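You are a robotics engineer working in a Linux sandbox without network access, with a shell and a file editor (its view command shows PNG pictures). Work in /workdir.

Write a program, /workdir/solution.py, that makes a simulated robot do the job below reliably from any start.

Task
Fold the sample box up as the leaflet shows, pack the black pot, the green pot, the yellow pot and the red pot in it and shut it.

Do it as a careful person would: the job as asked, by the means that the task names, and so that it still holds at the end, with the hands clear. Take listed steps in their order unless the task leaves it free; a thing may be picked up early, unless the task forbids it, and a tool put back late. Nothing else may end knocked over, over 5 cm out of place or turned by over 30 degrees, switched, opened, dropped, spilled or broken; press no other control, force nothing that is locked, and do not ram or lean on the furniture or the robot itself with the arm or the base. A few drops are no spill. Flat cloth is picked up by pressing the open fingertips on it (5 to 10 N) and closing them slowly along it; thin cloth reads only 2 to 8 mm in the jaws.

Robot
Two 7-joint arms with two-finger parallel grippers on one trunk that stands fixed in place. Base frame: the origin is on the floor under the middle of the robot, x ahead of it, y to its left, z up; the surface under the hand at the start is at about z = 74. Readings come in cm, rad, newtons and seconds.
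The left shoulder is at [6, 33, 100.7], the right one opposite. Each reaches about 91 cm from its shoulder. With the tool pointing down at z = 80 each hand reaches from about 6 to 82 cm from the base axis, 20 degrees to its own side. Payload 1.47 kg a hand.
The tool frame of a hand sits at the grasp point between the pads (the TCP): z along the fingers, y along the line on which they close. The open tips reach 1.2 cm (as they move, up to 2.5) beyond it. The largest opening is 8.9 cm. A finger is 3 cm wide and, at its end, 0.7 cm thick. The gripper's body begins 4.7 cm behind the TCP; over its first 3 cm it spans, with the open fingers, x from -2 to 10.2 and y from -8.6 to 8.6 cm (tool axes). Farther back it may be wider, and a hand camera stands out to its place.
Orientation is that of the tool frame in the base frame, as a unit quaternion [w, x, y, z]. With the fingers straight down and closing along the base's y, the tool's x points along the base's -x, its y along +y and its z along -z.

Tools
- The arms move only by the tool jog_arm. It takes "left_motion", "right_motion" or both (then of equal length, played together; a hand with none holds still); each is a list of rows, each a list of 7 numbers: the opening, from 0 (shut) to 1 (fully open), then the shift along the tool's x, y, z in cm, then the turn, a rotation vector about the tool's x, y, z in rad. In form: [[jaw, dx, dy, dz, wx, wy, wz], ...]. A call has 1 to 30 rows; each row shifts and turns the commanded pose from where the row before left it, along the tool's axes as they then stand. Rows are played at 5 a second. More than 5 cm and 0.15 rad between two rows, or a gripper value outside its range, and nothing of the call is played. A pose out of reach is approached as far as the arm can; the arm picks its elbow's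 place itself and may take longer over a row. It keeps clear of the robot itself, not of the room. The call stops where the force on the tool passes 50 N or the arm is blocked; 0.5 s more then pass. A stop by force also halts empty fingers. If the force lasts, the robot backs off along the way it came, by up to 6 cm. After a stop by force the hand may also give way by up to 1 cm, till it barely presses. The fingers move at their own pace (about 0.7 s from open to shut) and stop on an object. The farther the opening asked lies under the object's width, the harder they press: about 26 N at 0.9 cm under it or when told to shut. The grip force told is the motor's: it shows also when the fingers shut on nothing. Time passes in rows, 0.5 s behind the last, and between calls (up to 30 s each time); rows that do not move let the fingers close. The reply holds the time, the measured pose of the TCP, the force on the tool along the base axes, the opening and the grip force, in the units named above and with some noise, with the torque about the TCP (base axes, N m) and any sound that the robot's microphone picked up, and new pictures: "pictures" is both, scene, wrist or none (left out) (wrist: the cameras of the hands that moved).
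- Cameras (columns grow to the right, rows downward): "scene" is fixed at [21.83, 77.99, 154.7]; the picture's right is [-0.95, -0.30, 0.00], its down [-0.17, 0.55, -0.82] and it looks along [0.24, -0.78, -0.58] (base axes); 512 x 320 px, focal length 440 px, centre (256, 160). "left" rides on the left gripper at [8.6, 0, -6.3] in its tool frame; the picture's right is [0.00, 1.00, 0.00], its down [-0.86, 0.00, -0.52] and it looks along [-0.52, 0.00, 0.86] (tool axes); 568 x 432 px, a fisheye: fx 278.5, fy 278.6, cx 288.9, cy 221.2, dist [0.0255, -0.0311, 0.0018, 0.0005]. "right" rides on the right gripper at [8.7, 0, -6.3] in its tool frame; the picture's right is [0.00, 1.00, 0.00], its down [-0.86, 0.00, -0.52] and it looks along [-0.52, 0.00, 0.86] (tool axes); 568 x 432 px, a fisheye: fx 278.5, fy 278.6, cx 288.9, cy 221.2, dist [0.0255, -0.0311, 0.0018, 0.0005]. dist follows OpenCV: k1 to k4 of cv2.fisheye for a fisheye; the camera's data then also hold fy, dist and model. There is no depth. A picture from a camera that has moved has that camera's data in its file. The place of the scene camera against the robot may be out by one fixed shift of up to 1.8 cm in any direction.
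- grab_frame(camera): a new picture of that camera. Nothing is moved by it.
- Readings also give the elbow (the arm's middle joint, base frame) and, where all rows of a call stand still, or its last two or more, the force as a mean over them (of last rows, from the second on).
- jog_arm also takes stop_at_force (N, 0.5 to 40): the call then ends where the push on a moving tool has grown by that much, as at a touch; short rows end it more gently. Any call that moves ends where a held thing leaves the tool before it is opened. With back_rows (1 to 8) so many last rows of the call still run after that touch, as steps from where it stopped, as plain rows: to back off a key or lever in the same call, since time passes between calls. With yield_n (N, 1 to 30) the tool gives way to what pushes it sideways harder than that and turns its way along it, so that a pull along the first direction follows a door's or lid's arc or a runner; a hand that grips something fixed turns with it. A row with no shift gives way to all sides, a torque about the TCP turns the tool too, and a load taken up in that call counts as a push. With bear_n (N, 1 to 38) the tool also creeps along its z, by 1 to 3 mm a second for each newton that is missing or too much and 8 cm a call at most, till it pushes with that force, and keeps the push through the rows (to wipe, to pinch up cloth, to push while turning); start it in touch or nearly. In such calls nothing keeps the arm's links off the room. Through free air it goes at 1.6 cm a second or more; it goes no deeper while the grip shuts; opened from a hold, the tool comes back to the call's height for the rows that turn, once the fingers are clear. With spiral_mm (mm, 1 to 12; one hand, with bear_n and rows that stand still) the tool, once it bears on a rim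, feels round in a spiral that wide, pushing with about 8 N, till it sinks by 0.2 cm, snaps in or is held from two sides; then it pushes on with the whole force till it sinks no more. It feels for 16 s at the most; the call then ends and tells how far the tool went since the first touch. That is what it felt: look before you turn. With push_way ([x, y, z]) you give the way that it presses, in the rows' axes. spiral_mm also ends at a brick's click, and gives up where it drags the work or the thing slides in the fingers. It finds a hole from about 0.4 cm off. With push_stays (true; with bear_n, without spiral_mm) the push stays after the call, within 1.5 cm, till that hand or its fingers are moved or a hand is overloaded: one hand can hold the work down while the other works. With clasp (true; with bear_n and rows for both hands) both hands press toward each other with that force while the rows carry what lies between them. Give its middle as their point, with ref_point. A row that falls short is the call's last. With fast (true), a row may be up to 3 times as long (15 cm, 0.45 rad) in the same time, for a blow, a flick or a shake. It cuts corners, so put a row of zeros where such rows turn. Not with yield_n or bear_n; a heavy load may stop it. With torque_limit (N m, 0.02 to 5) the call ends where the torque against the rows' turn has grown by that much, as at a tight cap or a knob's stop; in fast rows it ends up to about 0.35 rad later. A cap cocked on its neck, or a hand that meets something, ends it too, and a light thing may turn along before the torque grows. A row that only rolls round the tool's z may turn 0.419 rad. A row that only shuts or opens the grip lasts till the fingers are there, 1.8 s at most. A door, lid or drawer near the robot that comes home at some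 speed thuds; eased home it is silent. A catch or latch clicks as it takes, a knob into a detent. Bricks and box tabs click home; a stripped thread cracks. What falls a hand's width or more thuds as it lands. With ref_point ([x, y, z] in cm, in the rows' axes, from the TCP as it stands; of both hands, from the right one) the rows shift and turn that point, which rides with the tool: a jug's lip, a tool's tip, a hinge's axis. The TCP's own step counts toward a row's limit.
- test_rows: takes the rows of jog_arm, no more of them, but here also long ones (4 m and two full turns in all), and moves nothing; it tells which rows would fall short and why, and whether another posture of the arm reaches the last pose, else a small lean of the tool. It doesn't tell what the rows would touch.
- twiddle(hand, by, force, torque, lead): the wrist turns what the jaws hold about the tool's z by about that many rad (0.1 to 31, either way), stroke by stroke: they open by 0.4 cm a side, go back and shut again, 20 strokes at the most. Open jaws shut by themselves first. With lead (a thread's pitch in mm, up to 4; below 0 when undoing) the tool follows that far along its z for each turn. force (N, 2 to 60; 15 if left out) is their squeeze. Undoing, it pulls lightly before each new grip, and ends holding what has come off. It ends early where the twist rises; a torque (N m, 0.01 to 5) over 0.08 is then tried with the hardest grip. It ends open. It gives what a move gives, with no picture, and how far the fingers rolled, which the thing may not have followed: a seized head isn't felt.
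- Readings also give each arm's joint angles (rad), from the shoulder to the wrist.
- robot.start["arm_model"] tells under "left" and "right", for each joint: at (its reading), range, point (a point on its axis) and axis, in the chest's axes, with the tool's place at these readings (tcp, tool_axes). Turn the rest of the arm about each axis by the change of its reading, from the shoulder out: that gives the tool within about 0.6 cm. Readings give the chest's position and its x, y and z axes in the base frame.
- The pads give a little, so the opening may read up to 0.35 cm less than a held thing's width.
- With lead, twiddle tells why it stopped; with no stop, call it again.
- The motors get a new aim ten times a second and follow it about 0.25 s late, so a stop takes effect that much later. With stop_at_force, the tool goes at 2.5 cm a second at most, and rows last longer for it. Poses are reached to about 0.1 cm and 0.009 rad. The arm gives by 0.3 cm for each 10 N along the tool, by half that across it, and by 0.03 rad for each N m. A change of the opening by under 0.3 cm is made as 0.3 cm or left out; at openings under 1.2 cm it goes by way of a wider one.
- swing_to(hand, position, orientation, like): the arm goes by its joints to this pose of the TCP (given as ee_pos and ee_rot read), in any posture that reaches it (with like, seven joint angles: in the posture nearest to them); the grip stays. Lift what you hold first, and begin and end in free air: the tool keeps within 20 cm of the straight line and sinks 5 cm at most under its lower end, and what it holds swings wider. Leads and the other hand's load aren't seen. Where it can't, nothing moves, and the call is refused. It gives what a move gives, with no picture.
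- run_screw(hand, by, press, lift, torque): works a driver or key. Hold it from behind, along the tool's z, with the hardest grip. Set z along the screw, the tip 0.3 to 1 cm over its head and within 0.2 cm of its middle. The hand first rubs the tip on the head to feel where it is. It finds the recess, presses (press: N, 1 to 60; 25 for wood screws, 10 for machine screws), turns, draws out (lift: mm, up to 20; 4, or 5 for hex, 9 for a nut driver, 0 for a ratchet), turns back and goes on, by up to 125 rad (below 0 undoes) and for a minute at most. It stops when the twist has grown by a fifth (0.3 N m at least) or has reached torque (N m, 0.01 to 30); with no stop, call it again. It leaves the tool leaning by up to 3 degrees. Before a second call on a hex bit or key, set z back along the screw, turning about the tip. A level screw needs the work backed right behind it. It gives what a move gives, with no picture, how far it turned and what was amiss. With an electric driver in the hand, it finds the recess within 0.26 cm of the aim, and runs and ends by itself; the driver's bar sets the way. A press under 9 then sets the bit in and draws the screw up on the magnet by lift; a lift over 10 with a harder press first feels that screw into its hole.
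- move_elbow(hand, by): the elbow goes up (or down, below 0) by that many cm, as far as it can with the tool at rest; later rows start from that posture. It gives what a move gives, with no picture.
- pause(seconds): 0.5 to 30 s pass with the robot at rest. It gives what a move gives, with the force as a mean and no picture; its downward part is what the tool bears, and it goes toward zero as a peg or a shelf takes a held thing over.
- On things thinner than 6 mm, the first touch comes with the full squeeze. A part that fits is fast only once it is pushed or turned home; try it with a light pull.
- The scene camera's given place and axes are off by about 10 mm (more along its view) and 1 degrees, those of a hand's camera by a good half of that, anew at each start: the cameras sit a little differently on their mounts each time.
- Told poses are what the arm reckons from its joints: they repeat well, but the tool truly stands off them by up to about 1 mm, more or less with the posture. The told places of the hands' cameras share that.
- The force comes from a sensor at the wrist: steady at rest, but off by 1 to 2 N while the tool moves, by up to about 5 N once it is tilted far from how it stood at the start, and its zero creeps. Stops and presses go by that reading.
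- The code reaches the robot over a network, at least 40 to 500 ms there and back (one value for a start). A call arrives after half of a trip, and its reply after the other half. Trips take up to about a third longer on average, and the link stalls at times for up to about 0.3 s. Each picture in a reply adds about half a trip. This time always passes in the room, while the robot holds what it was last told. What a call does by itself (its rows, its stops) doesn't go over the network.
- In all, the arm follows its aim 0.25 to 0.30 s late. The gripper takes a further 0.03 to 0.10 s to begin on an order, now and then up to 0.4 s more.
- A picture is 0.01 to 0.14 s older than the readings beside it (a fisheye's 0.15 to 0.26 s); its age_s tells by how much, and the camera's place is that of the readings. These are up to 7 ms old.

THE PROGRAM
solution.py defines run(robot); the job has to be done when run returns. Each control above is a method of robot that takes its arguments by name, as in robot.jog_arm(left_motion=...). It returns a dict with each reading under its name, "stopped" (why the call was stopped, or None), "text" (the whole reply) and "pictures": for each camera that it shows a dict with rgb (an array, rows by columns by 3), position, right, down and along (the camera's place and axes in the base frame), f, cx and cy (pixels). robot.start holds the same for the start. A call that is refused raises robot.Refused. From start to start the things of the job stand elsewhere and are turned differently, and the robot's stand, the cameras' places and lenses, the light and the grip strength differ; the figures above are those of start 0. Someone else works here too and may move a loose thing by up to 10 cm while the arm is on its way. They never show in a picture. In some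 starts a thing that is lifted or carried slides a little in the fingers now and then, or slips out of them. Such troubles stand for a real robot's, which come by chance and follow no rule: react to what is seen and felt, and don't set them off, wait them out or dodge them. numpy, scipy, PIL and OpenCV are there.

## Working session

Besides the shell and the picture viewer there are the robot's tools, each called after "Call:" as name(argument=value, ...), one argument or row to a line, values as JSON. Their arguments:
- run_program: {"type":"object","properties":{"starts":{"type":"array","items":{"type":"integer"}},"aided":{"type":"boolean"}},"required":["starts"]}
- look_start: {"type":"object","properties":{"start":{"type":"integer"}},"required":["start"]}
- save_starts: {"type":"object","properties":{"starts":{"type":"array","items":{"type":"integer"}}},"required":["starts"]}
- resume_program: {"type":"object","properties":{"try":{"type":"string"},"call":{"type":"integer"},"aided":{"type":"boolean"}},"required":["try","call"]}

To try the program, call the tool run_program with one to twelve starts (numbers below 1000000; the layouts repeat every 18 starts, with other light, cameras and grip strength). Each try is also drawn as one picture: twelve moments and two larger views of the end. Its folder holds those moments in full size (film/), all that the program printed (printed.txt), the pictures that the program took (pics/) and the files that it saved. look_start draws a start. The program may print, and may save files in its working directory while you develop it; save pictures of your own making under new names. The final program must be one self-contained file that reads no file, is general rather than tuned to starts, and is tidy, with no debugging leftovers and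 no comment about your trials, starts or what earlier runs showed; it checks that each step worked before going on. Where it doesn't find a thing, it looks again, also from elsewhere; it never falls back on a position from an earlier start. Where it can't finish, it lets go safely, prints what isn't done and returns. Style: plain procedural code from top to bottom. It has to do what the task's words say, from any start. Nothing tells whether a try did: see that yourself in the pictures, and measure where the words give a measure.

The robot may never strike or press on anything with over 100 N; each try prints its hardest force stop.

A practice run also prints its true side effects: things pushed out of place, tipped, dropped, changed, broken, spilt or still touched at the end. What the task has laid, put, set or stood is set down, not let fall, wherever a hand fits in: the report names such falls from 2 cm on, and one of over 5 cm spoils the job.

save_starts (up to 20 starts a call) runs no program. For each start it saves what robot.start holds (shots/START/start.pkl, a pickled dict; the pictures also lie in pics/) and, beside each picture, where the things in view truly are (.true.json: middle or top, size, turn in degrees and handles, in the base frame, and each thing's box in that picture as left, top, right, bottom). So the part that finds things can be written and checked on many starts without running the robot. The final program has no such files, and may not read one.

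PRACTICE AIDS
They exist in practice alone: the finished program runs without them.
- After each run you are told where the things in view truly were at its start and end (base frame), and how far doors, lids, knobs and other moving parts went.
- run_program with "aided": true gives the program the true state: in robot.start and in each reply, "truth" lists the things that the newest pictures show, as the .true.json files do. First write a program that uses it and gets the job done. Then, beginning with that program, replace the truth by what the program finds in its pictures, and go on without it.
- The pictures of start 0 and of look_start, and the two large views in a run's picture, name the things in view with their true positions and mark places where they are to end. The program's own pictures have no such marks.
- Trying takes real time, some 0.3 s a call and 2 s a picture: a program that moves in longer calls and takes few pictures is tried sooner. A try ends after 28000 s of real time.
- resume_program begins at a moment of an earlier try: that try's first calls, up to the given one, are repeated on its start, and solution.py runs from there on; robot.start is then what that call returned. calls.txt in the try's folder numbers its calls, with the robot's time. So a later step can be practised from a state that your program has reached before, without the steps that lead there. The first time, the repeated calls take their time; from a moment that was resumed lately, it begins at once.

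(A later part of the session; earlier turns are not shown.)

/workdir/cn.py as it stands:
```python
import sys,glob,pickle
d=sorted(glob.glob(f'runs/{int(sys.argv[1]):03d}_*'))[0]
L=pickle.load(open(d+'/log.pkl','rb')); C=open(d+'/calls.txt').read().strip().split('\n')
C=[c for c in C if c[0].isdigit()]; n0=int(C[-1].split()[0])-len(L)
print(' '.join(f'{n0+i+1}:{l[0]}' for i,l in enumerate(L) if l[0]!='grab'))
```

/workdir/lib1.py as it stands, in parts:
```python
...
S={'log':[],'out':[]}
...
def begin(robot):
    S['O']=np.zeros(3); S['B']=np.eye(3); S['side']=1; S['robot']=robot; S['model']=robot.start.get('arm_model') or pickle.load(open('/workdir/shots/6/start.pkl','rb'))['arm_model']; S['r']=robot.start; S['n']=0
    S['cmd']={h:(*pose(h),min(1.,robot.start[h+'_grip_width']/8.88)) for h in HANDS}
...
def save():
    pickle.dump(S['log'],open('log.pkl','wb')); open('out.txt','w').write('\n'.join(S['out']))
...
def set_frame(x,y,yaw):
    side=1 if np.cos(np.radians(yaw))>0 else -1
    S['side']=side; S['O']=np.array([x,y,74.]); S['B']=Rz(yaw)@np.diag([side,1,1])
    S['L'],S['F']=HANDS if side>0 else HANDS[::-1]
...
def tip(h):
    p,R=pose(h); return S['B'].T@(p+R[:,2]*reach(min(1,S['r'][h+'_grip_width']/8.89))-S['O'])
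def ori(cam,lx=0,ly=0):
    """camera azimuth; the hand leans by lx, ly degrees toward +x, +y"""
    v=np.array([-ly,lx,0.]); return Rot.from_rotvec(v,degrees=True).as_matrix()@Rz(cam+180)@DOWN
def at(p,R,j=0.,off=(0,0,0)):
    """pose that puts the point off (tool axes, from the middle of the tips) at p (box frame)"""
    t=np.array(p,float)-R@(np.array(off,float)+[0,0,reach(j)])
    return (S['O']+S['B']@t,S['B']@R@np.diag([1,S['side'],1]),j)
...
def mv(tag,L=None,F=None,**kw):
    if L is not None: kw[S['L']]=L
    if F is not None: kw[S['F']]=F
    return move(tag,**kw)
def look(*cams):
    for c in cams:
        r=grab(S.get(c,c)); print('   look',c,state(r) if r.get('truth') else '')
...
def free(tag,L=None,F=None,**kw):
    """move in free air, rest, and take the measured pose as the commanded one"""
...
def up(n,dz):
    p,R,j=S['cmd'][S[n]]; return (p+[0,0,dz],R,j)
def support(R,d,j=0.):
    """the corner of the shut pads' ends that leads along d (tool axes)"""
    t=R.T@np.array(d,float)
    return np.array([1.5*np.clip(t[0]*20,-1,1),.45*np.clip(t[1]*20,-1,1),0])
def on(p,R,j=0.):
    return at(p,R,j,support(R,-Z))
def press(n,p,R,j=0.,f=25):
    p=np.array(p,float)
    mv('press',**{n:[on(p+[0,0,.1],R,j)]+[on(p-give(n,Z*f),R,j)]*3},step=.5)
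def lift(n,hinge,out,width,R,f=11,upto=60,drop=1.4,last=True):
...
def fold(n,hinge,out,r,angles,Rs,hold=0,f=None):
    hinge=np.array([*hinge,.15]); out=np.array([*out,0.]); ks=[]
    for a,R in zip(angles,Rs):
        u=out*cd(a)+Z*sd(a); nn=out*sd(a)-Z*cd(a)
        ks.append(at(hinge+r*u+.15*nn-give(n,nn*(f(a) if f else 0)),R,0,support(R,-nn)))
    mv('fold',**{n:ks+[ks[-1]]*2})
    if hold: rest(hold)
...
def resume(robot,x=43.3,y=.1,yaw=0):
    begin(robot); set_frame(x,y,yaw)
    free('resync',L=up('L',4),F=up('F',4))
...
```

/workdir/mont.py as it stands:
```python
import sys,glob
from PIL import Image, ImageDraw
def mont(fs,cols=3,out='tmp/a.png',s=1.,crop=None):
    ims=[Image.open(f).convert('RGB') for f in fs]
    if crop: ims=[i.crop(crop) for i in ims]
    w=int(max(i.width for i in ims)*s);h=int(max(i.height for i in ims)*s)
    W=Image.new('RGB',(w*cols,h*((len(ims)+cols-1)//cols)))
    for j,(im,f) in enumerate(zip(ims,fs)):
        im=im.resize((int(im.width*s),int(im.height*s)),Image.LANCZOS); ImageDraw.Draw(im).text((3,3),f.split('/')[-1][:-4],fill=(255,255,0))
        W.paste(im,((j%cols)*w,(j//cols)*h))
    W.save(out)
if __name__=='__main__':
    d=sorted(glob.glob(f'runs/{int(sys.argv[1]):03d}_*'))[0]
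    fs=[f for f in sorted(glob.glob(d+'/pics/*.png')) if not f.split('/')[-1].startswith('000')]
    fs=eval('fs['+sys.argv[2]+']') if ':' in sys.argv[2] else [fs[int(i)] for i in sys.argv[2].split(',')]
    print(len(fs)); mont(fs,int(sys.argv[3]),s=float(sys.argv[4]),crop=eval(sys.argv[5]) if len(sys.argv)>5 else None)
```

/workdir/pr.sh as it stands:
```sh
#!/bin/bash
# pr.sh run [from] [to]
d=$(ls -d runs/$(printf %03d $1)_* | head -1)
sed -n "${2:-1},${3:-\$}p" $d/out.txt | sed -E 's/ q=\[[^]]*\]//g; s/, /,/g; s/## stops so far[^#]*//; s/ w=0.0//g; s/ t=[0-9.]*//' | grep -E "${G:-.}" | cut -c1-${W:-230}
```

```bash
cd /workdir && G='look|raise|push|iron|roll|pinch|STOP|##' ./pr.sh 26 | sed -E 's/s[RL]=[0-9]* //g; s/e[RL][FB]=[0-9]* //g'
```

```text
10 raise | r tip=[0.05,-6.64,5.97] e=[0.16,0.23,0.57] 0.5 F=[-0.4,-2.1,10.0]
   look scene fw=91 wt=28 iw=62 box=[0.1,0.0,0.1],0.0,0
   look scene fw=47 wt=11 iw=30 box=[0.1,0.0,0.1],0.0,0
12 push | r tip=[0.08,-9.99,6.48] e=[0.06,0.07,0.04] 0.1 F=[0.6,-1.4,2.1]
   look scene fw=87 wt=11 iw=30 box=[0.1,0.0,0.1],0.0,0
13 iron | r tip=[-0.1,-8.34,5.97] e=[0.24,0.06,0.42] 0.5 F=[2.0,-3.3,7.7]
   look scene fw=91 wt=32 iw=56 box=[0.1,0.0,0.1],0.0,0
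14 iron | r tip=[-0.1,-8.31,5.36] e=[0.6,0.62,1.5] 1.4 F=[0.0,1.0,24.5]
   look scene fw=87 wt=90 iw=29 box=[0.1,0.0,0.1],0.0,0
   look scene fw=51 wt=47 iw=30 box=[0.1,0.0,0.1],0.0,0
17 roll | r tip=[-0.1,-7.76,4.47] e=[-0.0,0.06,0.03] 0.4 F=[-0.2,-0.7,2.2] w=4.72
   look scene fw=82 wt=68 iw=39 box=[0.1,0.0,0.1],0.0,0
18 roll | r tip=[-0.03,-7.37,2.78] e=[0.07,0.07,0.09] 0.5 F=[0.5,0.9,3.1] w=3.2
   look scene fw=86 wt=78 iw=60 box=[0.1,0.0,0.1],0.0,0
19 roll | r tip=[0.01,-7.91,2.3] e=[0.1,0.41,0.51] 1.0 F=[-1.7,2.2,9.0] w=1.83
   look scene fw=89 wt=88 iw=75 box=[0.1,0.0,0.1],0.0,0
20 pinch | r tip=[0.01,-7.93,2.3] e=[0.1,0.39,0.51] 1.0 F=[-2.3,1.3,11.1] w=1.79
   look scene fw=89 wt=87 iw=76 box=[0.1,0.0,0.1],0.0,0
21 pinch | r tip=[0.02,-7.94,2.3] e=[0.11,0.38,1.31] 1.0 F=[-9.5,-3.1,27.2] w=1.79
   look scene fw=89 wt=86 iw=78 box=[0.1,0.0,0.1],0.0,0
   look scene fw=51 wt=50 iw=43 box=[0.1,0.0,0.1],0.0,0
```

```bash
cd /workdir && ls runs/026_start6 runs/026_start6/pics runs/026_start6/film | head -60; python3 cn.py 26
```

```text
runs/026_start6:
calls.txt
film
film.png
log.pkl
out.txt
pics
printed.txt
solution.py

runs/026_start6/film:
00_180s.png
01_190s.png
02_208s.png
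03_211s.png
04_214s.png
05_220s.png
06_223s.png
07_234s.png
08_237s.png
09_238s.png
10_243s.png
11_243s.png

runs/026_start6/pics:
090_right.json
090_right.png
103_scene.json
103_scene.png
105_scene.json
105_scene.png
107_scene.json
107_scene.png
109_scene.json
109_scene.png
111_scene.json
111_scene.png
113_scene.json
113_scene.png
116_scene.json
116_scene.png
118_scene.json
118_scene.png
120_scene.json
120_scene.png
122_scene.json
122_scene.png
124_scene.json
124_scene.png
126_scene.json
126_scene.png
66:resync 67:over 68:press 69:over 70:feel 71:lift0 72:lift0 73:lift1 74:lift2 75:raise 77:back 79:push 81:iron 83:iron 85:back 87:over 88:roll 90:roll 92:roll 94:pinch 96:pinch 98:open
```

View /workdir/runs/026_start6/film.png

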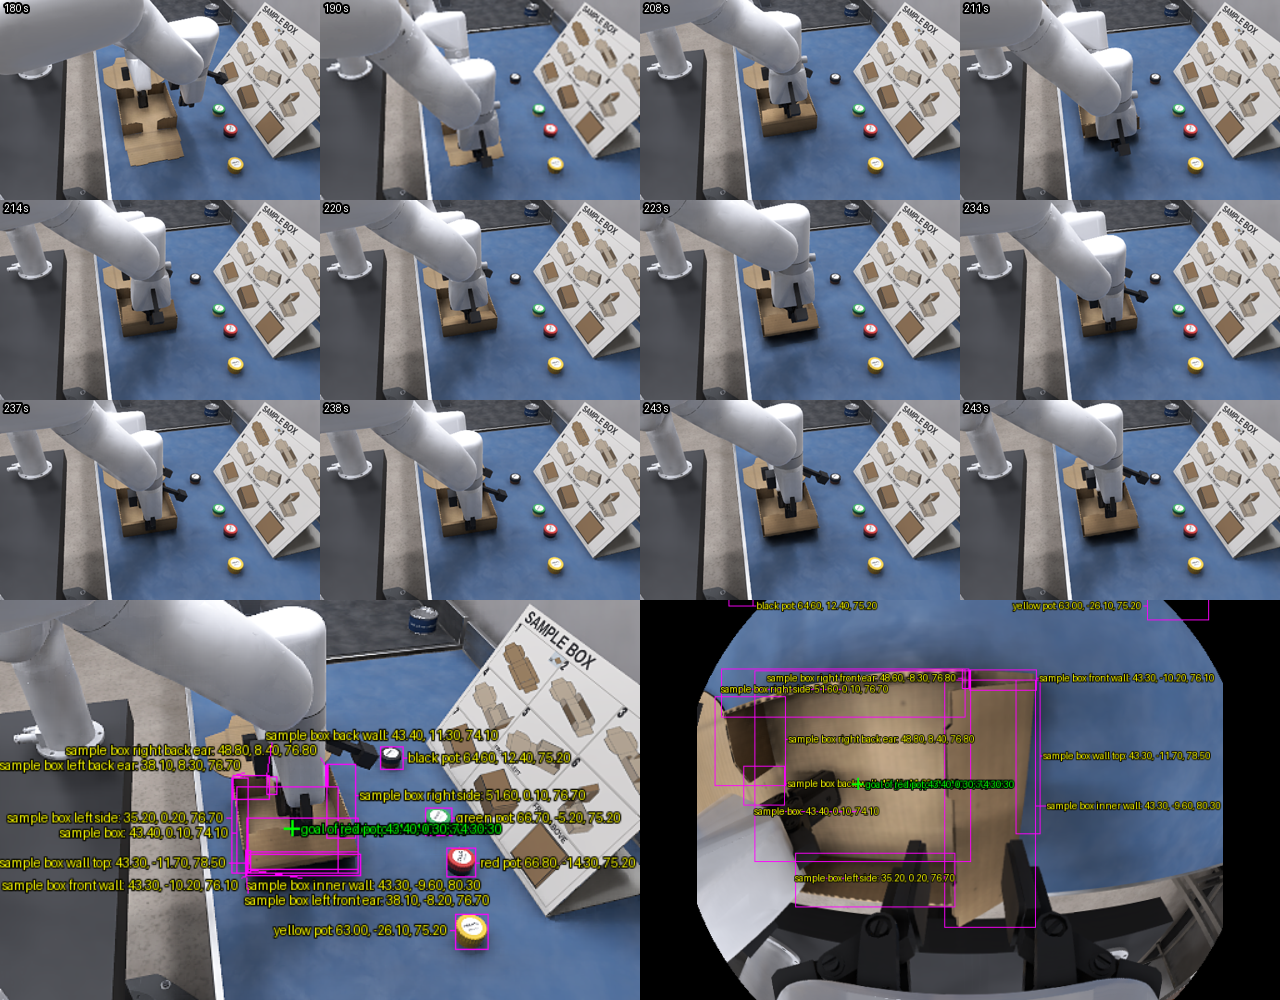

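```bash
cd /workdir && cat lib1.py > solution.py && cat >> solution.py <<'EOF'
def run(robot):
  try:
    begin(robot); set_frame(43.3,.1,0); look('L','F')
    free('x',L=[up('L',3),at([3,1,7],ori(60,0,20))]); look('L','F')
    free('x',L=[at([0,-1,4],ori(90,0,30))]); look('L','F')
  finally: save()
EOF
```

```text
(no output)
```

Call:
resume_program(
  try="026_start6",
  call=95,
  aided=true,
)

```text
start 6: the program ran to its end; ended at 245 s after 8 calls; force stops 0; side effects: sb box front is still touched; sb box inner is still touched; picture: runs/027_start6/film.png
truly, at the start (base frame, cm): sample box middle [43.3, 0.1, 74.1], turned 0.0 degrees; black pot middle [64.6, 12.4, 75.2], turned 44.0 degrees; sample box inside top [43.3, 0.3, 74.3], turned 0.0 degrees; green pot middle [66.7, -5.2, 75.2], turned 45.0 degrees; yellow pot middle [63.0, -26.1, 75.2], turned 1.0 degrees; red pot middle [66.8, -14.3, 75.2], turned 59.0 degrees; sample box inner wall middle [43.3, -16.9, 74.1], turned to -0.0 degrees (shut 90.0, open 0.0); sample box wall top middle [43.3, -14.0, 74.1], turned to -0.0 degrees (shut 90.0, open 0.0); sample box front wall middle [43.3, -11.1, 74.1], turned to -0.0 degrees (shut 90.0, open 0.0); sample box left front ear middle [32.6, -11.1, 74.1], turned to -0.0 degrees (shut 90.0, open 0.0); sample box right front ear middle [54.0, -11.2, 74.1], turned to -0.0 degrees (shut 90.0, open 0.0); sample box left back ear middle [32.6, 11.3, 74.1], turned to 0.0 degrees (shut 90.0, open 0.0); sample box back wall middle [43.3, 11.3, 74.1], turned to -0.0 degrees (shut 90.0, open 0.0); sample box left lid wing middle [33.7, 22.4, 74.1], turned to 0.0 degrees (shut 90.0, open 0.0); sample box lid middle [43.4, 22.0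, 74.1], turned to 0.0 degrees (shut 90.0, open 0.0); sample box left side middle [32.6, 0.1, 74.1], turned to -0.0 degrees (shut 90.0, open 0.0)
truly, at the end (base frame, cm): sample box middle [43.4, 0.1, 74.1], turned 0.0 degrees; black pot middle [64.6, 12.4, 75.2], turned 44.0 degrees; sample box inside top [43.4, 0.3, 74.3], turned 0.0 degrees; green pot middle [66.7, -5.2, 75.2], turned 45.0 degrees; yellow pot middle [63.0, -26.1, 75.2], turned 1.0 degrees; red pot middle [66.8, -14.3, 75.2], turned 59.0 degrees; sample box wall top middle [43.3, -8.3, 79.3], turned to 83.0 degrees (shut 90.0, open 0.0); sample box inner wall middle [43.3, -7.3, 76.9], turned to 82.8 degrees (shut 90.0, open 0.0); sample box front wall middle [43.3, -8.6, 76.7], turned to 88.7 degrees (shut 90.0, open 0.0); sample box right front ear middle [48.6, -8.3, 76.7], turned to 89.5 degrees (shut 90.0, open 0.0); sample box left side middle [35.2, 0.1, 76.7], turned to 89.4 degrees (shut 90.0, open 0.0); sample box right side middle [51.5, 0.1, 76.7], turned to 89.2 degrees (shut 90.0, open 0.0); sample box left back ear middle [38.1, 8.3, 76.7], turned to 92.8 degrees (shut 90.0, open 0.0); sample box right back ear middle [48.7, 8.4, 76.7], turned to 90.4 degrees (shut 90.0, open 0.0); sample box back wall middle [43.4, 11.3, 74.2], turned to 0.1 degrees (shut 90.0, open 0.0); sample box lid middle [43.5, 22.0, 74.2], turned to -0.1 degrees (shut 90.0, open 0.0)
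truly, parts that move: sample box inner wall turns from 90 (shut) to 0 (open) degrees: -0 at the start, -0 to 82.8 on the way, 82.8 at the end; sample box wall top turns from 90 (shut) to 0 (open) degrees: -0 at the start, -0 to 89.5 on the way, 83 at the end; sample box front wall turns from 90 (shut) to 0 (open) degrees: -0 at the start, -0 to 90.6 on the way, 88.7 at the end; sample box left front ear turns from 90 (shut) to 0 (open) degrees: -0 at the start, -0 to 92.1 on the way, 89.5 at the end; sample box right front ear turns from 90 (shut) to 0 (open) degrees: -0 at the start, -0 to 92 on the way, 89.5 at the end; sample box left back ear turns from 90 (shut) to 0 (open) degrees: 0 at the start, 0 to 92.9 on the way, 92.8 at the end; sample box back wall turns from 90 (shut) to 0 (open) degrees: -0 at the start, -0 to 0.2 on the way, 0.1 at the end; sample box left lid wing turns from 90 (shut) to 0 (open) degrees: 0 at the start, 0 to 0 on the way, 0 at the end
```

```bash
cd /workdir && ./pr.sh 27; python3 mont.py 27 -6: 3 0.9
```

```text
   look L sR=89 sL=89 eRF=90 eRB=90 eLB=93 fw=89 wt=87 iw=77 box=[0.1,0.0,0.1],0.0,0
   look F sR=89 sL=89 eRF=90 eRB=90 eLB=93 fw=89 wt=87 iw=77 box=[0.1,0.0,0.1],0.0,0
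1 x | l tip=[2.42,1.21,5.54] e=[-0.54,0.19,-1.46] 1.1 F=[-0.3,0.3,-0.2]
   look L sR=89 sL=89 eRF=90 eRB=90 eLB=93 fw=89 wt=85 iw=80 box=[0.1,0.0,0.1],0.0,0
   look F sR=89 sL=89 eRF=90 eRB=90 eLB=93 fw=89 wt=84 iw=80 box=[0.1,0.0,0.1],0.0,0
2 x | l tip=[0.02,-0.88,4.03] e=[0.01,0.1,0.04] 0.6 F=[-0.2,0.0,0.2]
   look L sR=89 sL=89 eRF=90 eRB=90 eLB=93 fw=89 wt=83 iw=82 box=[0.1,0.0,0.1],0.0,0
   look F sR=89 sL=89 eRF=90 eRB=90 eLB=93 fw=89 wt=83 iw=83 box=[0.1,0.0,0.1],0.0,0
6
```

View /workdir/tmp/a.png

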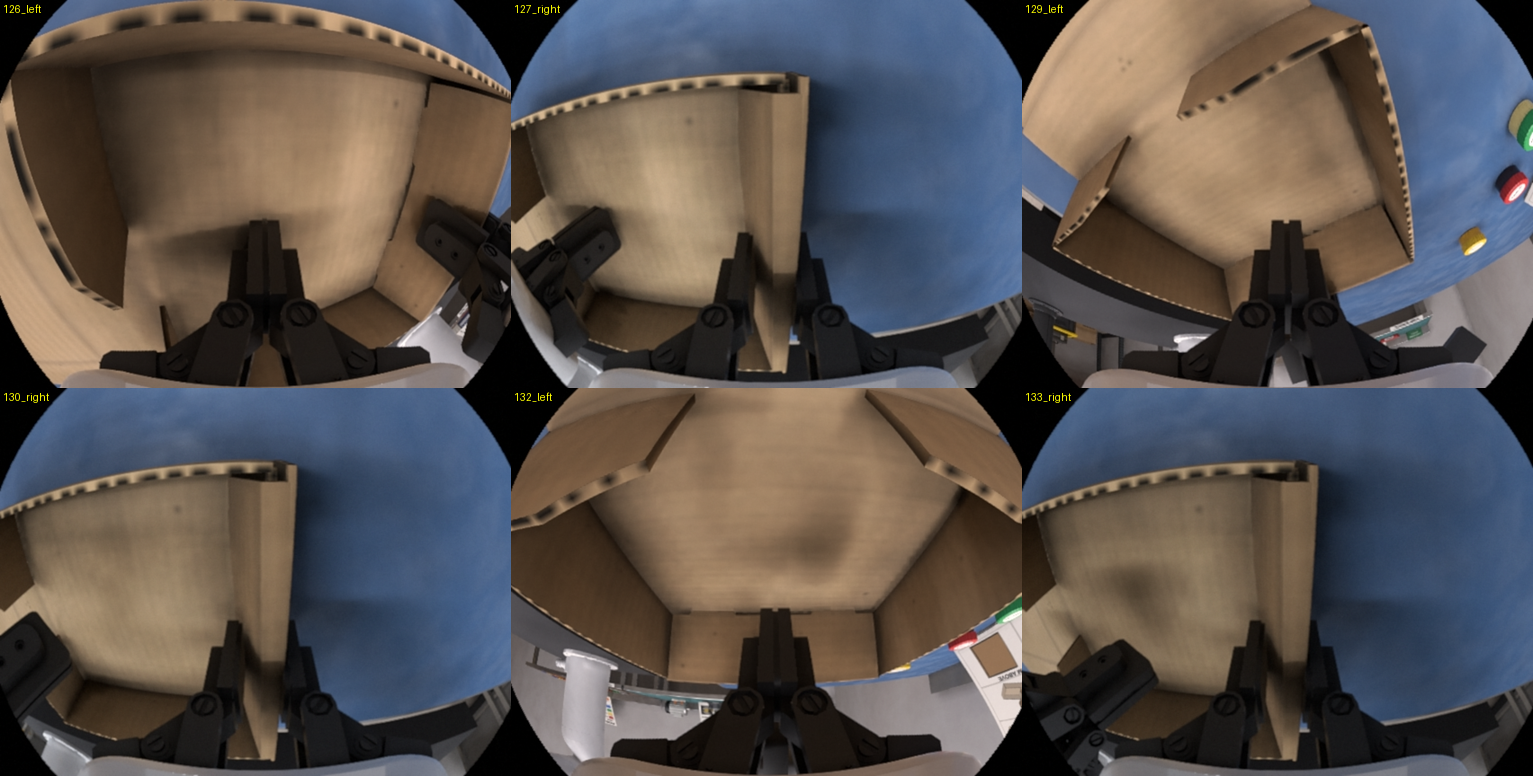

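```bash
cd /workdir && cat lib1.py > solution.py && cat >> solution.py <<'EOF'
def run(robot):
  try:
    begin(robot); set_frame(43.3,.1,0)
    p,R,j=S['cmd'][S['F']]
    for z in (0,.3,.6,.9,1.2,1.5):
        mv('pinch',F=[(p+Z*z+[0,-.1,0],R,0)]*4); look('scene')
        if S['r']['right_grip_width']<1.05: break
    for z in (.6,.3,0,-.3,-.6):
        mv('down',F=[(p+Z*z+[0,-.1,0],R,0)]*4); look('scene')
    look('F','L')
    mv('open',F=[(p,R,.4)]*3+[(p+7*Z,R,.4)]); look('scene')
  finally: save()
EOF
```

```text
(no output)
```

Call:
resume_program(
  try="026_start6",
  call=93,
  aided=true,
)

```text
start 6: the program ran to its end; ended at 254 s after 20 calls; force stops 0; side effects: sb box is still touched; picture: runs/028_start6/film.png
truly, at the start (base frame, cm): sample box middle [43.3, 0.1, 74.1], turned 0.0 degrees; black pot middle [64.6, 12.4, 75.2], turned 44.0 degrees; sample box inside top [43.3, 0.3, 74.3], turned 0.0 degrees; green pot middle [66.7, -5.2, 75.2], turned 45.0 degrees; yellow pot middle [63.0, -26.1, 75.2], turned 1.0 degrees; red pot middle [66.8, -14.3, 75.2], turned 59.0 degrees; sample box inner wall middle [43.3, -16.9, 74.1], turned to -0.0 degrees (shut 90.0, open 0.0); sample box wall top middle [43.3, -14.0, 74.1], turned to -0.0 degrees (shut 90.0, open 0.0); sample box front wall middle [43.3, -11.1, 74.1], turned to -0.0 degrees (shut 90.0, open 0.0); sample box left front ear middle [32.6, -11.1, 74.1], turned to -0.0 degrees (shut 90.0, open 0.0); sample box right front ear middle [54.0, -11.2, 74.1], turned to -0.0 degrees (shut 90.0, open 0.0); sample box left back ear middle [32.6, 11.3, 74.1], turned to 0.0 degrees (shut 90.0, open 0.0); sample box back wall middle [43.3, 11.3, 74.1], turned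 to -0.0 degrees (shut 90.0, open 0.0); sample box left lid wing middle [33.7, 22.4, 74.1], turned to 0.0 degrees (shut 90.0, open 0.0); sample box lid middle [43.4, 22.0, 74.1], turned to 0.0 degrees (shut 90.0, open 0.0); sample box left side middle [32.6, 0.1, 74.1], turned to -0.0 degrees (shut 90.0, open 0.0)
truly, at the end (base frame, cm): sample box middle [43.4, 0.1, 74.1], turned 0.0 degrees; black pot middle [64.6, 12.4, 75.2], turned 44.0 degrees; sample box inside top [43.4, 0.3, 74.3], turned 0.0 degrees; green pot middle [66.7, -5.2, 75.2], turned 45.0 degrees; yellow pot middle [63.0, -26.1, 75.2], turned 1.0 degrees; red pot middle [66.8, -14.3, 75.2], turned 59.0 degrees; sample box wall top middle [43.3, -8.3, 79.3], turned to 79.8 degrees (shut 90.0, open 0.0); sample box left back ear middle [38.1, 8.3, 76.7], turned to 92.8 degrees (shut 90.0, open 0.0); sample box right back ear middle [48.8, 8.4, 76.7], turned to 90.4 degrees (shut 90.0, open 0.0); sample box back wall middle [43.4, 11.3, 74.2], turned to 0.2 degrees (shut 90.0, open 0.0); sample box inner wall middle [43.3, -7.9, 76.9], turned to 99.3 degrees (shut 90.0, open 0.0); sample box front wall middle [43.3, -8.6, 76.7], turned to 89.5 degrees (shut 90.0, open 0.0); sample box left side middle [35.2, 0.1, 76.7], turned to 89.3 degrees (shut 90.0, open 0.0); sample box right side middle [51.6, 0.1, 76.7], turned to 88.9 degrees (shut 90.0, open 0.0); sample box right front ear middle [48.6, -8.3, 76.8], turned to 89.6 degrees (shut 90.0, open 0.0); sample box lid middle [43.5, 22.0, 74.2], turned to -0.2 degrees (shut 90.0, open 0.0)
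truly, parts that move: sample box inner wall turns from 90 (shut) to 0 (open) degrees: -0 at the start, -0 to 109 on the way, 99.3 at the end; sample box wall top turns from 90 (shut) to 0 (open) degrees: -0 at the start, -0 to 89.5 on the way, 79.8 at the end; sample box front wall turns from 90 (shut) to 0 (open) degrees: -0 at the start, -0 to 90.6 on the way, 89.5 at the end; sample box left front ear turns from 90 (shut) to 0 (open) degrees: -0 at the start, -0 to 92.1 on the way, 89.7 at the end; sample box right front ear turns from 90 (shut) to 0 (open) degrees: -0 at the start, -0 to 92 on the way, 89.6 at the end; sample box left back ear turns from 90 (shut) to 0 (open) degrees: 0 at the start, 0 to 92.9 on the way, 92.8 at the end; sample box back wall turns from 90 (shut) to 0 (open) degrees: -0 at the start, -0 to 0.2 on the way, 0.2 at the end; sample box left lid wing turns from 90 (shut) to 0 (open) degrees: 0 at the start, 0 to 0 on the way, 0 at the end
```

```bash
cd /workdir && ./pr.sh 28 | sed -E 's/s[RL]=[0-9]* //g; s/e[RL][FB]=[0-9]* //g'
```

```text
1 pinch | r tip=[0.0,-7.94,2.3] e=[0.0,0.07,0.0] 0.0 F=[-2.5,3.6,8.8] w=1.79
   look scene fw=89 wt=87 iw=77 box=[0.1,0.0,0.1],0.0,0
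2 pinch | r tip=[-0.01,-7.95,2.32] e=[-0.02,0.06,-0.28] 0.2 F=[-0.7,5.3,3.8] w=1.76
   look scene fw=89 wt=85 iw=80 box=[0.1,0.0,0.1],0.0,0
3 pinch | r tip=[-0.02,-8.32,2.49] e=[-0.03,-0.27,-0.43] 0.9 F=[1.1,0.6,2.8] w=0.94
   look scene fw=90 wt=71 iw=109 box=[0.1,0.0,0.1],0.0,0
4 down | r tip=[-0.02,-8.32,2.49] e=[-0.03,-0.27,-0.43] 0.9 F=[1.2,0.4,3.2] w=0.94
   look scene fw=90 wt=71 iw=109 box=[0.0,0.0,0.1],0.0,0
5 down | r tip=[-0.02,-8.32,2.49] e=[-0.03,-0.27,-0.13] 0.9 F=[-0.1,0.2,7.5] w=0.94
   look scene fw=90 wt=71 iw=109 box=[0.0,0.0,0.1],0.0,0
6 down | r tip=[-0.02,-8.32,2.48] e=[-0.03,-0.27,0.16] 0.9 F=[-2.4,-1.1,13.3] w=0.94
   look scene fw=90 wt=71 iw=109 box=[0.0,0.0,0.1],0.0,0
7 down | r tip=[-0.02,-8.31,2.47] e=[-0.03,-0.26,0.45] 0.9 F=[-5.0,-2.8,19.5] w=0.97
   look scene fw=90 wt=73 iw=107 box=[0.1,0.0,0.1],0.0,0
8 down | r tip=[0.0,-8.32,2.34] e=[-0.01,-0.26,0.62] 1.1 F=[-6.5,-3.9,24.0] w=0.97 ## heard: click,click
   look scene fw=90 wt=80 iw=100 box=[0.1,0.0,0.1],0.0,0
   look F fw=90 wt=80 iw=100 box=[0.1,0.0,0.1],0.0,0
   look L fw=90 wt=80 iw=100 box=[0.1,0.0,0.1],0.0,0
9 open | r tip=[-0.09,-8.2,8.85] e=[-0.08,-0.25,-0.52] 0.9 F=[-0.6,-0.3,0.7] w=3.55
   look scene fw=90 wt=80 iw=99 box=[0.1,0.0,0.1],0.0,0
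```

```bash
cd /workdir && sed -n '/^def run/,$p' runs/024_start6/solution.py; python3 cn.py 28; W=200 ./pr.sh 24 1 30
```

```text
def run(robot):
  try:
    resume(robot); L,F=S['L'],S['F']
    R=ori(0,0,20)
    free('over',L=on([0,3,1.5],R)); press('L',[0,3,.3],R)
    ear('F',-1,-1)
    for s in (-1,1): square('F',s,-6,ori(0,0,-15))
    front()
  finally: save()
94:pinch 96:pinch 98:pinch 100:down 102:down 104:down 106:down 108:down 112:open
1 resync | l tip=[-0.71,3.88,3.0] e=[-0.65,0.24,-1.38] 1.2 F=[0.0,0.0,-0.3] | r tip=[4.96,-10.45,11.51] e=[0.0,-0.01,0.06] 0.0 F=[-0.1,-0.7,0.7]
2 over | l tip=[0.04,2.63,1.64] e=[0.04,0.04,-0.01] 0.3 F=[-0.1,0.2,-0.3]
3 press | l tip=[0.06,2.62,0.39] e=[0.75,-0.32,1.37] 1.0 F=[1.0,-0.8,21.4]
4 ear0 | r tip=[-11.79,-9.74,0.93] e=[0.01,0.03,0.03] 0.2 F=[0.1,-0.4,1.1]
5 ear | r tip=[-5.56,-5.24,0.91] e=[0.08,0.01,0.01] 0.4 F=[0.4,-0.4,0.7]
   look F sR=82 sL=85 eRF=91 eLF=164 eRB=90 eLB=93 box=[0.1,0.0,0.1],0.0,0
6 ear2 | r tip=[-4.99,-10.48,7.39] e=[0.03,-0.05,-0.01] 0.3 F=[0.1,-0.4,0.7]
   look F sR=82 sL=85 eRF=91 eLF=92 eRB=90 eLB=93 box=[0.1,0.0,0.1],0.0,0
7 sq | r tip=[-11.95,-6.07,3.45] e=[0.05,-0.06,-0.04] 0.4 F=[0.0,-0.4,0.8]
8 sq | r tip=[-10.95,-6.02,7.45] e=[0.05,-0.01,-0.04] 0.5 F=[0.1,-0.5,0.7]
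   look F sR=82 sL=89 eRF=91 eLF=92 eRB=90 eLB=93 box=[0.1,0.0,0.1],0.0,0
9 sq | r tip=[12.08,-6.05,3.49] e=[0.08,-0.04,-0.0] 0.4 F=[0.3,-0.6,1.0]
10 sq | r tip=[10.95,-6.06,7.45] e=[-0.05,-0.05,-0.04] 0.4 F=[-0.3,-1.0,0.6]
   look F sR=88 sL=89 eRF=91 eLF=92 eRB=90 eLB=93 box=[0.1,0.0,0.1],0.0,0
11 over | r tip=[-0.04,-19.1,1.47] e=[-0.04,0.01,-0.03] 0.3 F=[0.1,-0.2,0.9]
12 feel | r tip=[-0.09,-19.19,0.26] e=[0.09,0.01,0.27] 0.4 F=[-1.5,-1.7,7.8]
13 lift0 | r tip=[-0.03,-21.17,0.12] e=[-0.03,-0.01,0.06] 0.3 F=[-0.3,-0.1,0.7]
14 lift0 | r tip=[-0.04,-20.83,0.01] e=[-0.07,-0.78,0.29] 1.1 F=[-5.3,-16.5,11.8]
15 lift1 | r tip=[0.04,-17.89,4.46] e=[0.16,-0.28,0.54] 0.5 F=[-2.9,-8.6,12.2]
16 lift2 | r tip=[-0.06,-21.07,0.69] e=[-0.05,-0.01,-0.01] 0.3 F=[0.0,-0.4,0.8]
17 raise | r tip=[-0.0,-15.11,5.4] e=[-0.01,-0.09,0.07] 0.5 F=[-0.3,-4.4,2.0]
   look scene sR=88 sL=89 eRF=91 eLF=92 eRB=90 eLB=93 fw=23 wt=13 iw=62 box=[0.1,0.0,0.1],0.0,0
18 over | r tip=[-0.18,-7.84,6.9] e=[-0.05,0.05,0.08] 0.4 F=[-1.4,-1.4,3.7] w=0.16
   look scene sR=88 sL=89 eRF=91 eLF=92 eRB=90 eLB=93 fw=74 wt=11 iw=73 box=[0.1,0.0,0.1],0.0,0
19 over | r tip=[-0.11,-8.93,5.01] e=[0.16,0.04,0.3] 0.5 F=[0.2,-2.2,6.7] w=3.47
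   look scene sR=88 sL=89 eRF=91 eLF=92 eRB=90 eLB=93 fw=71 wt=11 iw=105 box=[0.1,0.0,0.1],0.0,0
20 down | r tip=[-0.05,-7.68,4.53] e=[0.23,0.26,0.76] 0.5 F=[-2.8,-0.5,15.0] w=2.3
   look scene sR=88 sL=89 eRF=91 eLF=92 eRB=90 eLB=93 fw=90 wt=12 iw=120 box=[0.1,0.0,0.1],0.0,0
21 down | r tip=[-0.04,-7.9,4.48] e=[0.23,0.54,1.42] 0.5 F=[-7.3,0.9,27.0] w=2.38
   look scene sR=88 sL=89 eRF=91 eLF=92 eRB=90 eLB=93 fw=89 wt=13 iw=126 box=[0.1,0.0,0.1],0.0,0
```

```bash
cd /workdir && cat >> lib1.py <<'EOF'
def wing(s,W,H,amax=162,y=23.5):
    w=1 if W=='L' else -1
    Rw=ori(0); Rh=ori(-30*w,-10*s,-15*w); out=np.array([s,0.]); off=support(Rw,[-s,0,0])
    a=at([s*11,y,9],Rw,0,off); b=at([s*10.6,y,1.5],Rw,0,off)
    free('over',**{W:[a,b],H:[on([-3.2*s,y-w,9],Rh),on([-3.2*s,y-w,1.5],Rh)]})
    press(H,[-3.2*s,y-w,0.3],Rh)
    lift(W,(7.72*s,y),out,4.33,Rw,f=12); look('scene')
    A=np.linspace(90,amax,13); Rs=[ori(w*(s<0)*min(30,a-84),0,w*min(15,(a-84)*.6)) for a in A]
    fold(W,(7.72*s,y),out,3.0,A,Rs,hold=3,f=lambda a:5); look(W)
    fold(W,(7.72*s,y),out,3.0,[140,120,100,80],[Rs[-1]]*4)
    mv('off',**{W:up(W,7),H:up(H,9)}); look('scene')
EOF
cat lib1.py > solution.py && cat >> solution.py <<'EOF'
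def run(robot):
  try:
    resume(robot); L,F=S['L'],S['F']
    R=ori(0)
    free('over',L=[up('L',6),at([0,20,12],ori(0))],F=[up('F',2),at([0,-8.3,7],R)])
    press('F',[0,-8.3,5.5],R,f=30); look('F')
    free('up',F=up('F',6)); look('F')
    wing(1,'L','F'); wing(-1,'L','F')
  finally: save()
EOF
```

```text
(no output)
```

Call:
resume_program(
  try="028_start6",
  call=113,
  aided=true,
)

```text
start 6: the program crashed; ended at 309 s after 28 calls; force stops 3, the hardest at 52 N; side effects: none; picture: runs/029_start6/film.png
truly, at the start (base frame, cm): sample box middle [43.3, 0.1, 74.1], turned 0.0 degrees; black pot middle [64.6, 12.4, 75.2], turned 44.0 degrees; sample box inside top [43.3, 0.3, 74.3], turned 0.0 degrees; green pot middle [66.7, -5.2, 75.2], turned 45.0 degrees; yellow pot middle [63.0, -26.1, 75.2], turned 1.0 degrees; red pot middle [66.8, -14.3, 75.2], turned 59.0 degrees; sample box inner wall middle [43.3, -16.9, 74.1], turned to -0.0 degrees (shut 90.0, open 0.0); sample box wall top middle [43.3, -14.0, 74.1], turned to -0.0 degrees (shut 90.0, open 0.0); sample box front wall middle [43.3, -11.1, 74.1], turned to -0.0 degrees (shut 90.0, open 0.0); sample box left front ear middle [32.6, -11.1, 74.1], turned to -0.0 degrees (shut 90.0, open 0.0); sample box right front ear middle [54.0, -11.2, 74.1], turned to -0.0 degrees (shut 90.0, open 0.0); sample box left back ear middle [32.6, 11.3, 74.1], turned to 0.0 degrees (shut 90.0, open 0.0); sample box back wall middle [43.3, 11.3, 74.1], turned to -0.0 degrees (shut 90.0, open 0.0); sample box left lid wing middle [33.7, 22.4, 74.1], turned to 0.0 degrees (shut 90.0, open 0.0); sample box lid middle [43.4, 22.0, 74.1], turned to 0.0 degrees (shut 90.0, open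 0.0); sample box left side middle [32.6, 0.1, 74.1], turned to -0.0 degrees (shut 90.0, open 0.0)
truly, at the end (base frame, cm): sample box middle [43.3, 0.1, 74.2], turned 0.0 degrees; black pot middle [64.6, 12.4, 75.2], turned 44.0 degrees; sample box inside top [43.3, 0.3, 74.3], turned 0.0 degrees; green pot middle [66.7, -5.2, 75.2], turned 45.0 degrees; yellow pot middle [63.0, -26.1, 75.2], turned 1.0 degrees; red pot middle [66.8, -14.3, 75.2], turned 59.0 degrees; sample box left lid wing middle [33.8, 22.4, 74.2], turned to 0.2 degrees (shut 90.0, open 0.0); sample box lid middle [43.4, 22.0, 74.1], turned to 0.1 degrees (shut 90.0, open 0.0); sample box lid flap middle [43.5, 32.3, 74.2], turned to 0.2 degrees (shut 90.0, open 0.0); sample box right lid wing middle [51.0, 22.3, 76.1], turned to 94.0 degrees (shut 90.0, open 0.0); sample box left back ear middle [38.0, 8.3, 76.7], turned to 92.7 degrees (shut 90.0, open 0.0); sample box back wall middle [43.4, 11.3, 74.2], turned to -0.2 degrees (shut 90.0, open 0.0); sample box right back ear middle [48.7, 8.4, 76.8], turned to 90.3 degrees (shut 90.0, open 0.0); sample box left side middle [35.2, 0.1, 76.7], turned to 89.3 degrees (shut 90.0, open 0.0); sample box right side middle [51.5, 0.1, 76.7], turned to 89.1 degrees (shut 90.0, open 0.0); sample box left front ear middle [38.0, -8.2, 76.7], turned to 89.6 degrees (shut 90.0, open 0.0)
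truly, parts that move: sample box inner wall turns from 90 (shut) to 0 (open) degrees: -0 at the start, -0 to 109 on the way, 92.4 at the end; sample box wall top turns from 90 (shut) to 0 (open) degrees: -0 at the start, -0 to 88.4 on the way, 86.8 at the end; sample box front wall turns from 90 (shut) to 0 (open) degrees: -0 at the start, -0 to 90.4 on the way, 89.4 at the end; sample box left front ear turns from 90 (shut) to 0 (open) degrees: -0 at the start, -0 to 89.6 on the way, 89.6 at the end; sample box right front ear turns from 90 (shut) to 0 (open) degrees: -0 at the start, -0 to 89.9 on the way, 89.6 at the end; sample box left back ear turns from 90 (shut) to 0 (open) degrees: 0 at the start, 0 to 92.8 on the way, 92.7 at the end; sample box back wall turns from 90 (shut) to 0 (open) degrees: -0 at the start, -0.3 to 0.2 on the way, -0.2 at the end; sample box left lid wing turns from 90 (shut) to 0 (open) degrees: 0 at the start, 0 to 0.2 on the way, 0.2 at the end
Traceback (most recent call last):
  File "solution.py", line 246, in run
    wing(1,'L','F'); wing(-1,'L','F')
                     ~~~~^^^^^^^^^^^^
  File "solution.py", line 234, in wing
    lift(W,(7.72*s,y),out,4.33,Rw,f=12); look('scene')
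    ~~~~^^^^^^^^^^^^^^^^^^^^^^^^^^^^^^^
  File "solution.py", line 155, in lift
    assert force(n)@out>1.5
           ^^^^^^^^^^^^^^^^
AssertionError
```

```bash
cd /workdir && ./pr.sh 29 | sed -E 's/s[RL]=[0-9]* //g; s/e[RL][FB]=[0-9]* //g'
```

```text
1 resync | l tip=[-0.64,2.89,3.02] e=[-0.62,0.21,-1.37] 1.2 F=[0.0,0.1,-0.2] | r tip=[-0.07,-8.2,12.9] e=[0.01,0.01,0.01] 0.0 F=[-0.4,0.1,0.4] w=3.55
2 over | l tip=[-0.05,20.02,11.95] e=[-0.05,0.02,-0.05] 0.4 F=[0.1,0.1,0.0] | r tip=[0.09,-8.27,7.03] e=[0.09,0.03,0.03] 0.3 F=[0.1,0.0,0.6]
3 press | r tip=[-0.08,-8.21,5.37] e=[0.7,0.58,1.74] 1.3 F=[0.3,0.3,29.1]
   look F fw=90 wt=87 iw=93 box=[0.1,0.0,0.2],0.0,0
4 up | r tip=[-0.88,-8.9,9.59] e=[-0.07,-0.07,-0.04] 0.4 F=[-0.2,-0.2,0.5]
   look F fw=89 wt=87 iw=92 box=[0.1,0.0,0.2],0.0,0
5 over | l tip=[12.01,23.61,1.46] e=[-0.09,0.11,-0.04] 0.4 F=[0.3,0.2,0.1] | r tip=[-2.48,22.58,1.61] e=[-0.02,0.01,-0.05] 0.4 F=[0.2,-0.4,0.8]
6 press | r tip=[-2.47,22.57,0.31] e=[0.54,0.89,2.26] 2.5 F=[0.4,-0.3,25.8]
7 feel | l tip=[11.93,23.42,0.37] e=[0.09,-0.11,0.46] 0.4 F=[-1.6,0.0,6.9]
8 lift0 | l tip=[14.01,23.47,0.23] e=[-0.03,-0.03,0.06] 0.4 F=[0.2,0.0,0.2]
9 lift0 | l tip=[13.73,23.46,0.14] e=[0.99,0.0,0.81] 1.5 F=[13.8,0.5,4.0]
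10 lift1 | l tip=[11.45,23.5,3.97] e=[0.98,-0.01,1.13] 1.4 F=[10.9,1.6,11.0]
11 lift2 | l tip=[14.01,23.46,0.75] e=[0.06,-0.04,0.05] 0.3 F=[0.2,0.2,0.1]
12 lift3 | l tip=[9.81,23.47,2.92] e=[0.19,-0.01,0.24] 0.3 F=[3.7,0.9,0.7]
   look scene iw=92 wR=86 box=[0.0,0.0,0.2],0.0,0
13 fold | l tip=[6.47,23.1,1.37] e=[0.3,0.0,0.39] 0.7 F=[3.1,0.7,3.0]
14 rest | l tip=[6.43,23.1,1.33] e=[0.26,0.0,0.35] 0.6 F=[2.9,0.6,2.8]
   look L iw=92 wR=163 box=[0.0,0.0,0.2],0.0,0
15 fold | l tip=[9.89,23.86,3.0] e=[-0.01,-0.03,0.02] 0.3 F=[-0.2,0.2,0.0]
16 off | l tip=[9.95,23.8,10.08] e=[0.05,-0.09,0.1] 0.3 F=[-0.2,0.2,-0.3] | r tip=[-3.13,21.62,7.06] e=[-0.08,0.02,0.04] 0.5 F=[-0.6,-0.6,1.0]
   look scene wt=87 wR=94 box=[0.0,0.0,0.2],0.0,0
17 over | l tip=[1.75,24.81,10.31] e=[0.0,0.0,0.0] 0.0 F=[-0.1,0.4,0.0] | r tip=[-3.59,23.46,8.26] e=[0.0,0.0,0.0] 0.0 F=[-1.1,0.0,1.2] STOP row 4 (right hand): the force on the tool passed its limit at 52 N (t ## left hand out of
18 press | r tip=[-2.65,24.59,5.55] e=[0.0,0.0,0.0] 0.0 F=[-1.0,-0.7,0.9] STOP row 12 (right hand): the force on the tool passed its limit at 50 N ( 
19 feel | l tip=[0.15,25.49,8.58] e=[12.46,2.35,8.57] 9.9 F=[24.7,9.9,14.0] ## left hand out of reach,approached as far as the arm can: row 6 (row 6: the arm would meet the other arm; short by 0.6 cm and 0.0 rad) 
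20 lift0 | l tip=[-0.19,26.29,12.45] e=[0.0,0.0,0.0] 0.0 F=[-0.1,1.0,-1.0] STOP row 8 (right hand): the force on the tool passed its limit at 50 N (t 
21 lift0 | l tip=[-2.99,26.08,11.0] e=[9.77,2.54,5.93] 6.1 F=[32.7,17.3,9.5] ## left hand out of reach,approached as far as the arm can: row 12 (row 12: the arm would meet the other arm; short by 0.4 cm and 0.0 rad) 
22 lift0 | l tip=[-3.01,26.07,11.0] e=[9.8,2.78,6.71] 6.8 F=[32.7,17.0,9.2] ## left hand out of reach,approached as far as the arm can: row 1 (row 1: the arm would meet the other arm; short by 0.5 cm and 0.0 rad) 
23 lift1 | l tip=[-3.23,26.56,13.06] e=[7.65,3.25,1.25] 6.1 F=[38.4,23.3,-10.0] ## left hand out of reach,approached as far as the arm can: row 2 (row 2: the arm would meet the other arm; short by 1.4 cm and 0.0 rad) 
```

```bash
cd /workdir && python3 cn.py 29 && python3 - <<'EOF'
s=open('lib1.py').read()
s=s.replace("""    free('over',**{W:[a,b],H:[on([-3.2*s,y-w,9],Rh),on([-3.2*s,y-w,1.5],Rh)]})""","""    apart()
    free('over',**{W:[at([s*11,y+8*w,11],Rw,0,off),a,a,b],H:[on([-3.2*s,y-9*w,11],Rh),on([-3.2*s,y-9*w,11],Rh),on([-3.2*s,y-w,9],Rh),on([-3.2*s,y-w,1.5],Rh)]})""")
s+='''
def shift(n,d):
    p,R,j=S['cmd'][S[n]]; return (p+S['B']@np.array(d,float),R,j)
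def apart():
    mv('apart',L=shift('L',[0,8,max(0,11-tip(S['L'])[2])]),F=shift('F',[0,-8,max(0,11-tip(S['F'])[2])]))
def flap(amax,r=3.):
    R=ori(90); Rh=ori(0,0,-20); out=np.array([0,1.]); off=support(R,[0,-1,0]); P=lambda y,z:at([0,y,z],R,0,off)
    apart()
    free('over',L=[P(36,11),P(33,9),P(33,1.5)],F=[on([0,15,11],Rh),on([0,20,9],Rh),on([0,20,1.5],Rh)])
    press('F',[0,20,.3],Rh)
    lift('L',(0,30.07),out,4.33,R,f=11); look('scene')
    A=np.linspace(90,amax,13)
    fold('L',(0,30.07),out,r,A,[R]*13,f=lambda a:5); look('L')
    fold('L',(0,30.07),out,r,[a for a in (140,120,100,80,60) if a<amax],[R]*5)
    mv('off',L=shift('L',[0,2,7]),F=up('F',9)); look('scene')
'''
open('lib1.py','w').write(s)
EOF
cat lib1.py > solution.py && cat >> solution.py <<'EOF'
def run(robot):
  try:
    resume(robot); L,F=S['L'],S['F']
    wing(-1,'L','F'); flap(120)
  finally: save()
EOF
```

```text
114:resync 115:over 116:press 118:up 120:over 121:press 122:feel 123:lift0 124:lift0 125:lift1 126:lift2 127:lift3 129:fold 130:rest 132:fold 133:off 135:over 136:press 137:feel 138:lift0 139:lift0 140:lift0 141:lift1
```

Call:
resume_program(
  try="029_start6",
  call=134,
  aided=true,
)

```text
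start 6: the program ran to its end; ended at 361 s after 32 calls; force stops 0; side effects: none; picture: runs/030_start6/film.png
truly, at the start (base frame, cm): sample box middle [43.3, 0.1, 74.1], turned 0.0 degrees; black pot middle [64.6, 12.4, 75.2], turned 44.0 degrees; sample box inside top [43.3, 0.3, 74.3], turned 0.0 degrees; green pot middle [66.7, -5.2, 75.2], turned 45.0 degrees; yellow pot middle [63.0, -26.1, 75.2], turned 1.0 degrees; red pot middle [66.8, -14.3, 75.2], turned 59.0 degrees; sample box inner wall middle [43.3, -16.9, 74.1], turned to -0.0 degrees (shut 90.0, open 0.0); sample box wall top middle [43.3, -14.0, 74.1], turned to -0.0 degrees (shut 90.0, open 0.0); sample box front wall middle [43.3, -11.1, 74.1], turned to -0.0 degrees (shut 90.0, open 0.0); sample box left front ear middle [32.6, -11.1, 74.1], turned to -0.0 degrees (shut 90.0, open 0.0); sample box right front ear middle [54.0, -11.2, 74.1], turned to -0.0 degrees (shut 90.0, open 0.0); sample box left back ear middle [32.6, 11.3, 74.1], turned to 0.0 degrees (shut 90.0, open 0.0); sample box back wall middle [43.3, 11.3, 74.1], turned to -0.0 degrees (shut 90.0, open 0.0); sample box left lid wing middle [33.7, 22.4, 74.1], turned to 0.0 degrees (shut 90.0, open 0.0); sample box lid middle [43.4, 22.0, 74.1], turned to 0.0 degrees (shut 90.0, open 0.0); sample box left side middle [32.6, 0.1, 74.1], turned to -0.0 degrees (shut 90.0, open 0.0)
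truly, at the end (base frame, cm): sample box middle [43.3, 0.1, 74.2], turned 0.0 degrees; black pot middle [64.6, 12.4, 75.2], turned 44.0 degrees; sample box inside top [43.3, 0.2, 74.3], turned 0.0 degrees; green pot middle [66.7, -5.2, 75.2], turned 45.0 degrees; yellow pot middle [63.0, -26.1, 75.2], turned 1.0 degrees; red pot middle [66.8, -14.3, 75.2], turned 59.0 degrees; sample box lid middle [43.4, 22.0, 74.1], turned to 0.1 degrees (shut 90.0, open 0.0); sample box lid flap middle [43.5, 31.1, 76.0], turned to 63.3 degrees (shut 90.0, open 0.0); sample box right lid wing middle [51.0, 22.3, 76.1], turned to 93.9 degrees (shut 90.0, open 0.0); sample box back wall middle [43.4, 11.3, 74.2], turned to -0.1 degrees (shut 90.0, open 0.0); sample box left back ear middle [38.0, 8.3, 76.7], turned to 92.7 degrees (shut 90.0, open 0.0); sample box left lid wing middle [33.8, 22.4, 74.2], turned to 0.2 degrees (shut 90.0, open 0.0); sample box right back ear middle [48.7, 8.4, 76.8], turned to 90.3 degrees (shut 90.0, open 0.0); sample box left side middle [35.2, 0.1, 76.7], turned to 89.2 degrees (shut 90.0, open 0.0); sample box right side middle [51.5, 0.0, 76.7], turned to 89.0 degrees (shut 90.0, open 0.0); sample box wall top middle [43.3, -8.3, 79.3], turned to 86.8 degrees (shut 90.0, open 0.0)
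truly, parts that move: sample box inner wall turns from 90 (shut) to 0 (open) degrees: -0 at the start, -0 to 99.3 on the way, 92.4 at the end; sample box wall top turns from 90 (shut) to 0 (open) degrees: -0 at the start, -0 to 86.8 on the way, 86.8 at the end; sample box front wall turns from 90 (shut) to 0 (open) degrees: -0 at the start, -0 to 90.4 on the way, 89.4 at the end; sample box left front ear turns from 90 (shut) to 0 (open) degrees: -0 at the start, -0 to -0 on the way, -0 at the end; sample box right front ear turns from 90 (shut) to 0 (open) degrees: -0 at the start, -0 to 89.9 on the way, 89.6 at the end; sample box left back ear turns from 90 (shut) to 0 (open) degrees: 0 at the start, 0 to 92.8 on the way, 92.7 at the end; sample box back wall turns from 90 (shut) to 0 (open) degrees: -0 at the start, -0.3 to 0.2 on the way, -0.1 at the end; sample box left lid wing turns from 90 (shut) to 0 (open) degrees: 0 at the start, -0.1 to 0.2 on the way, 0.2 at the end
```

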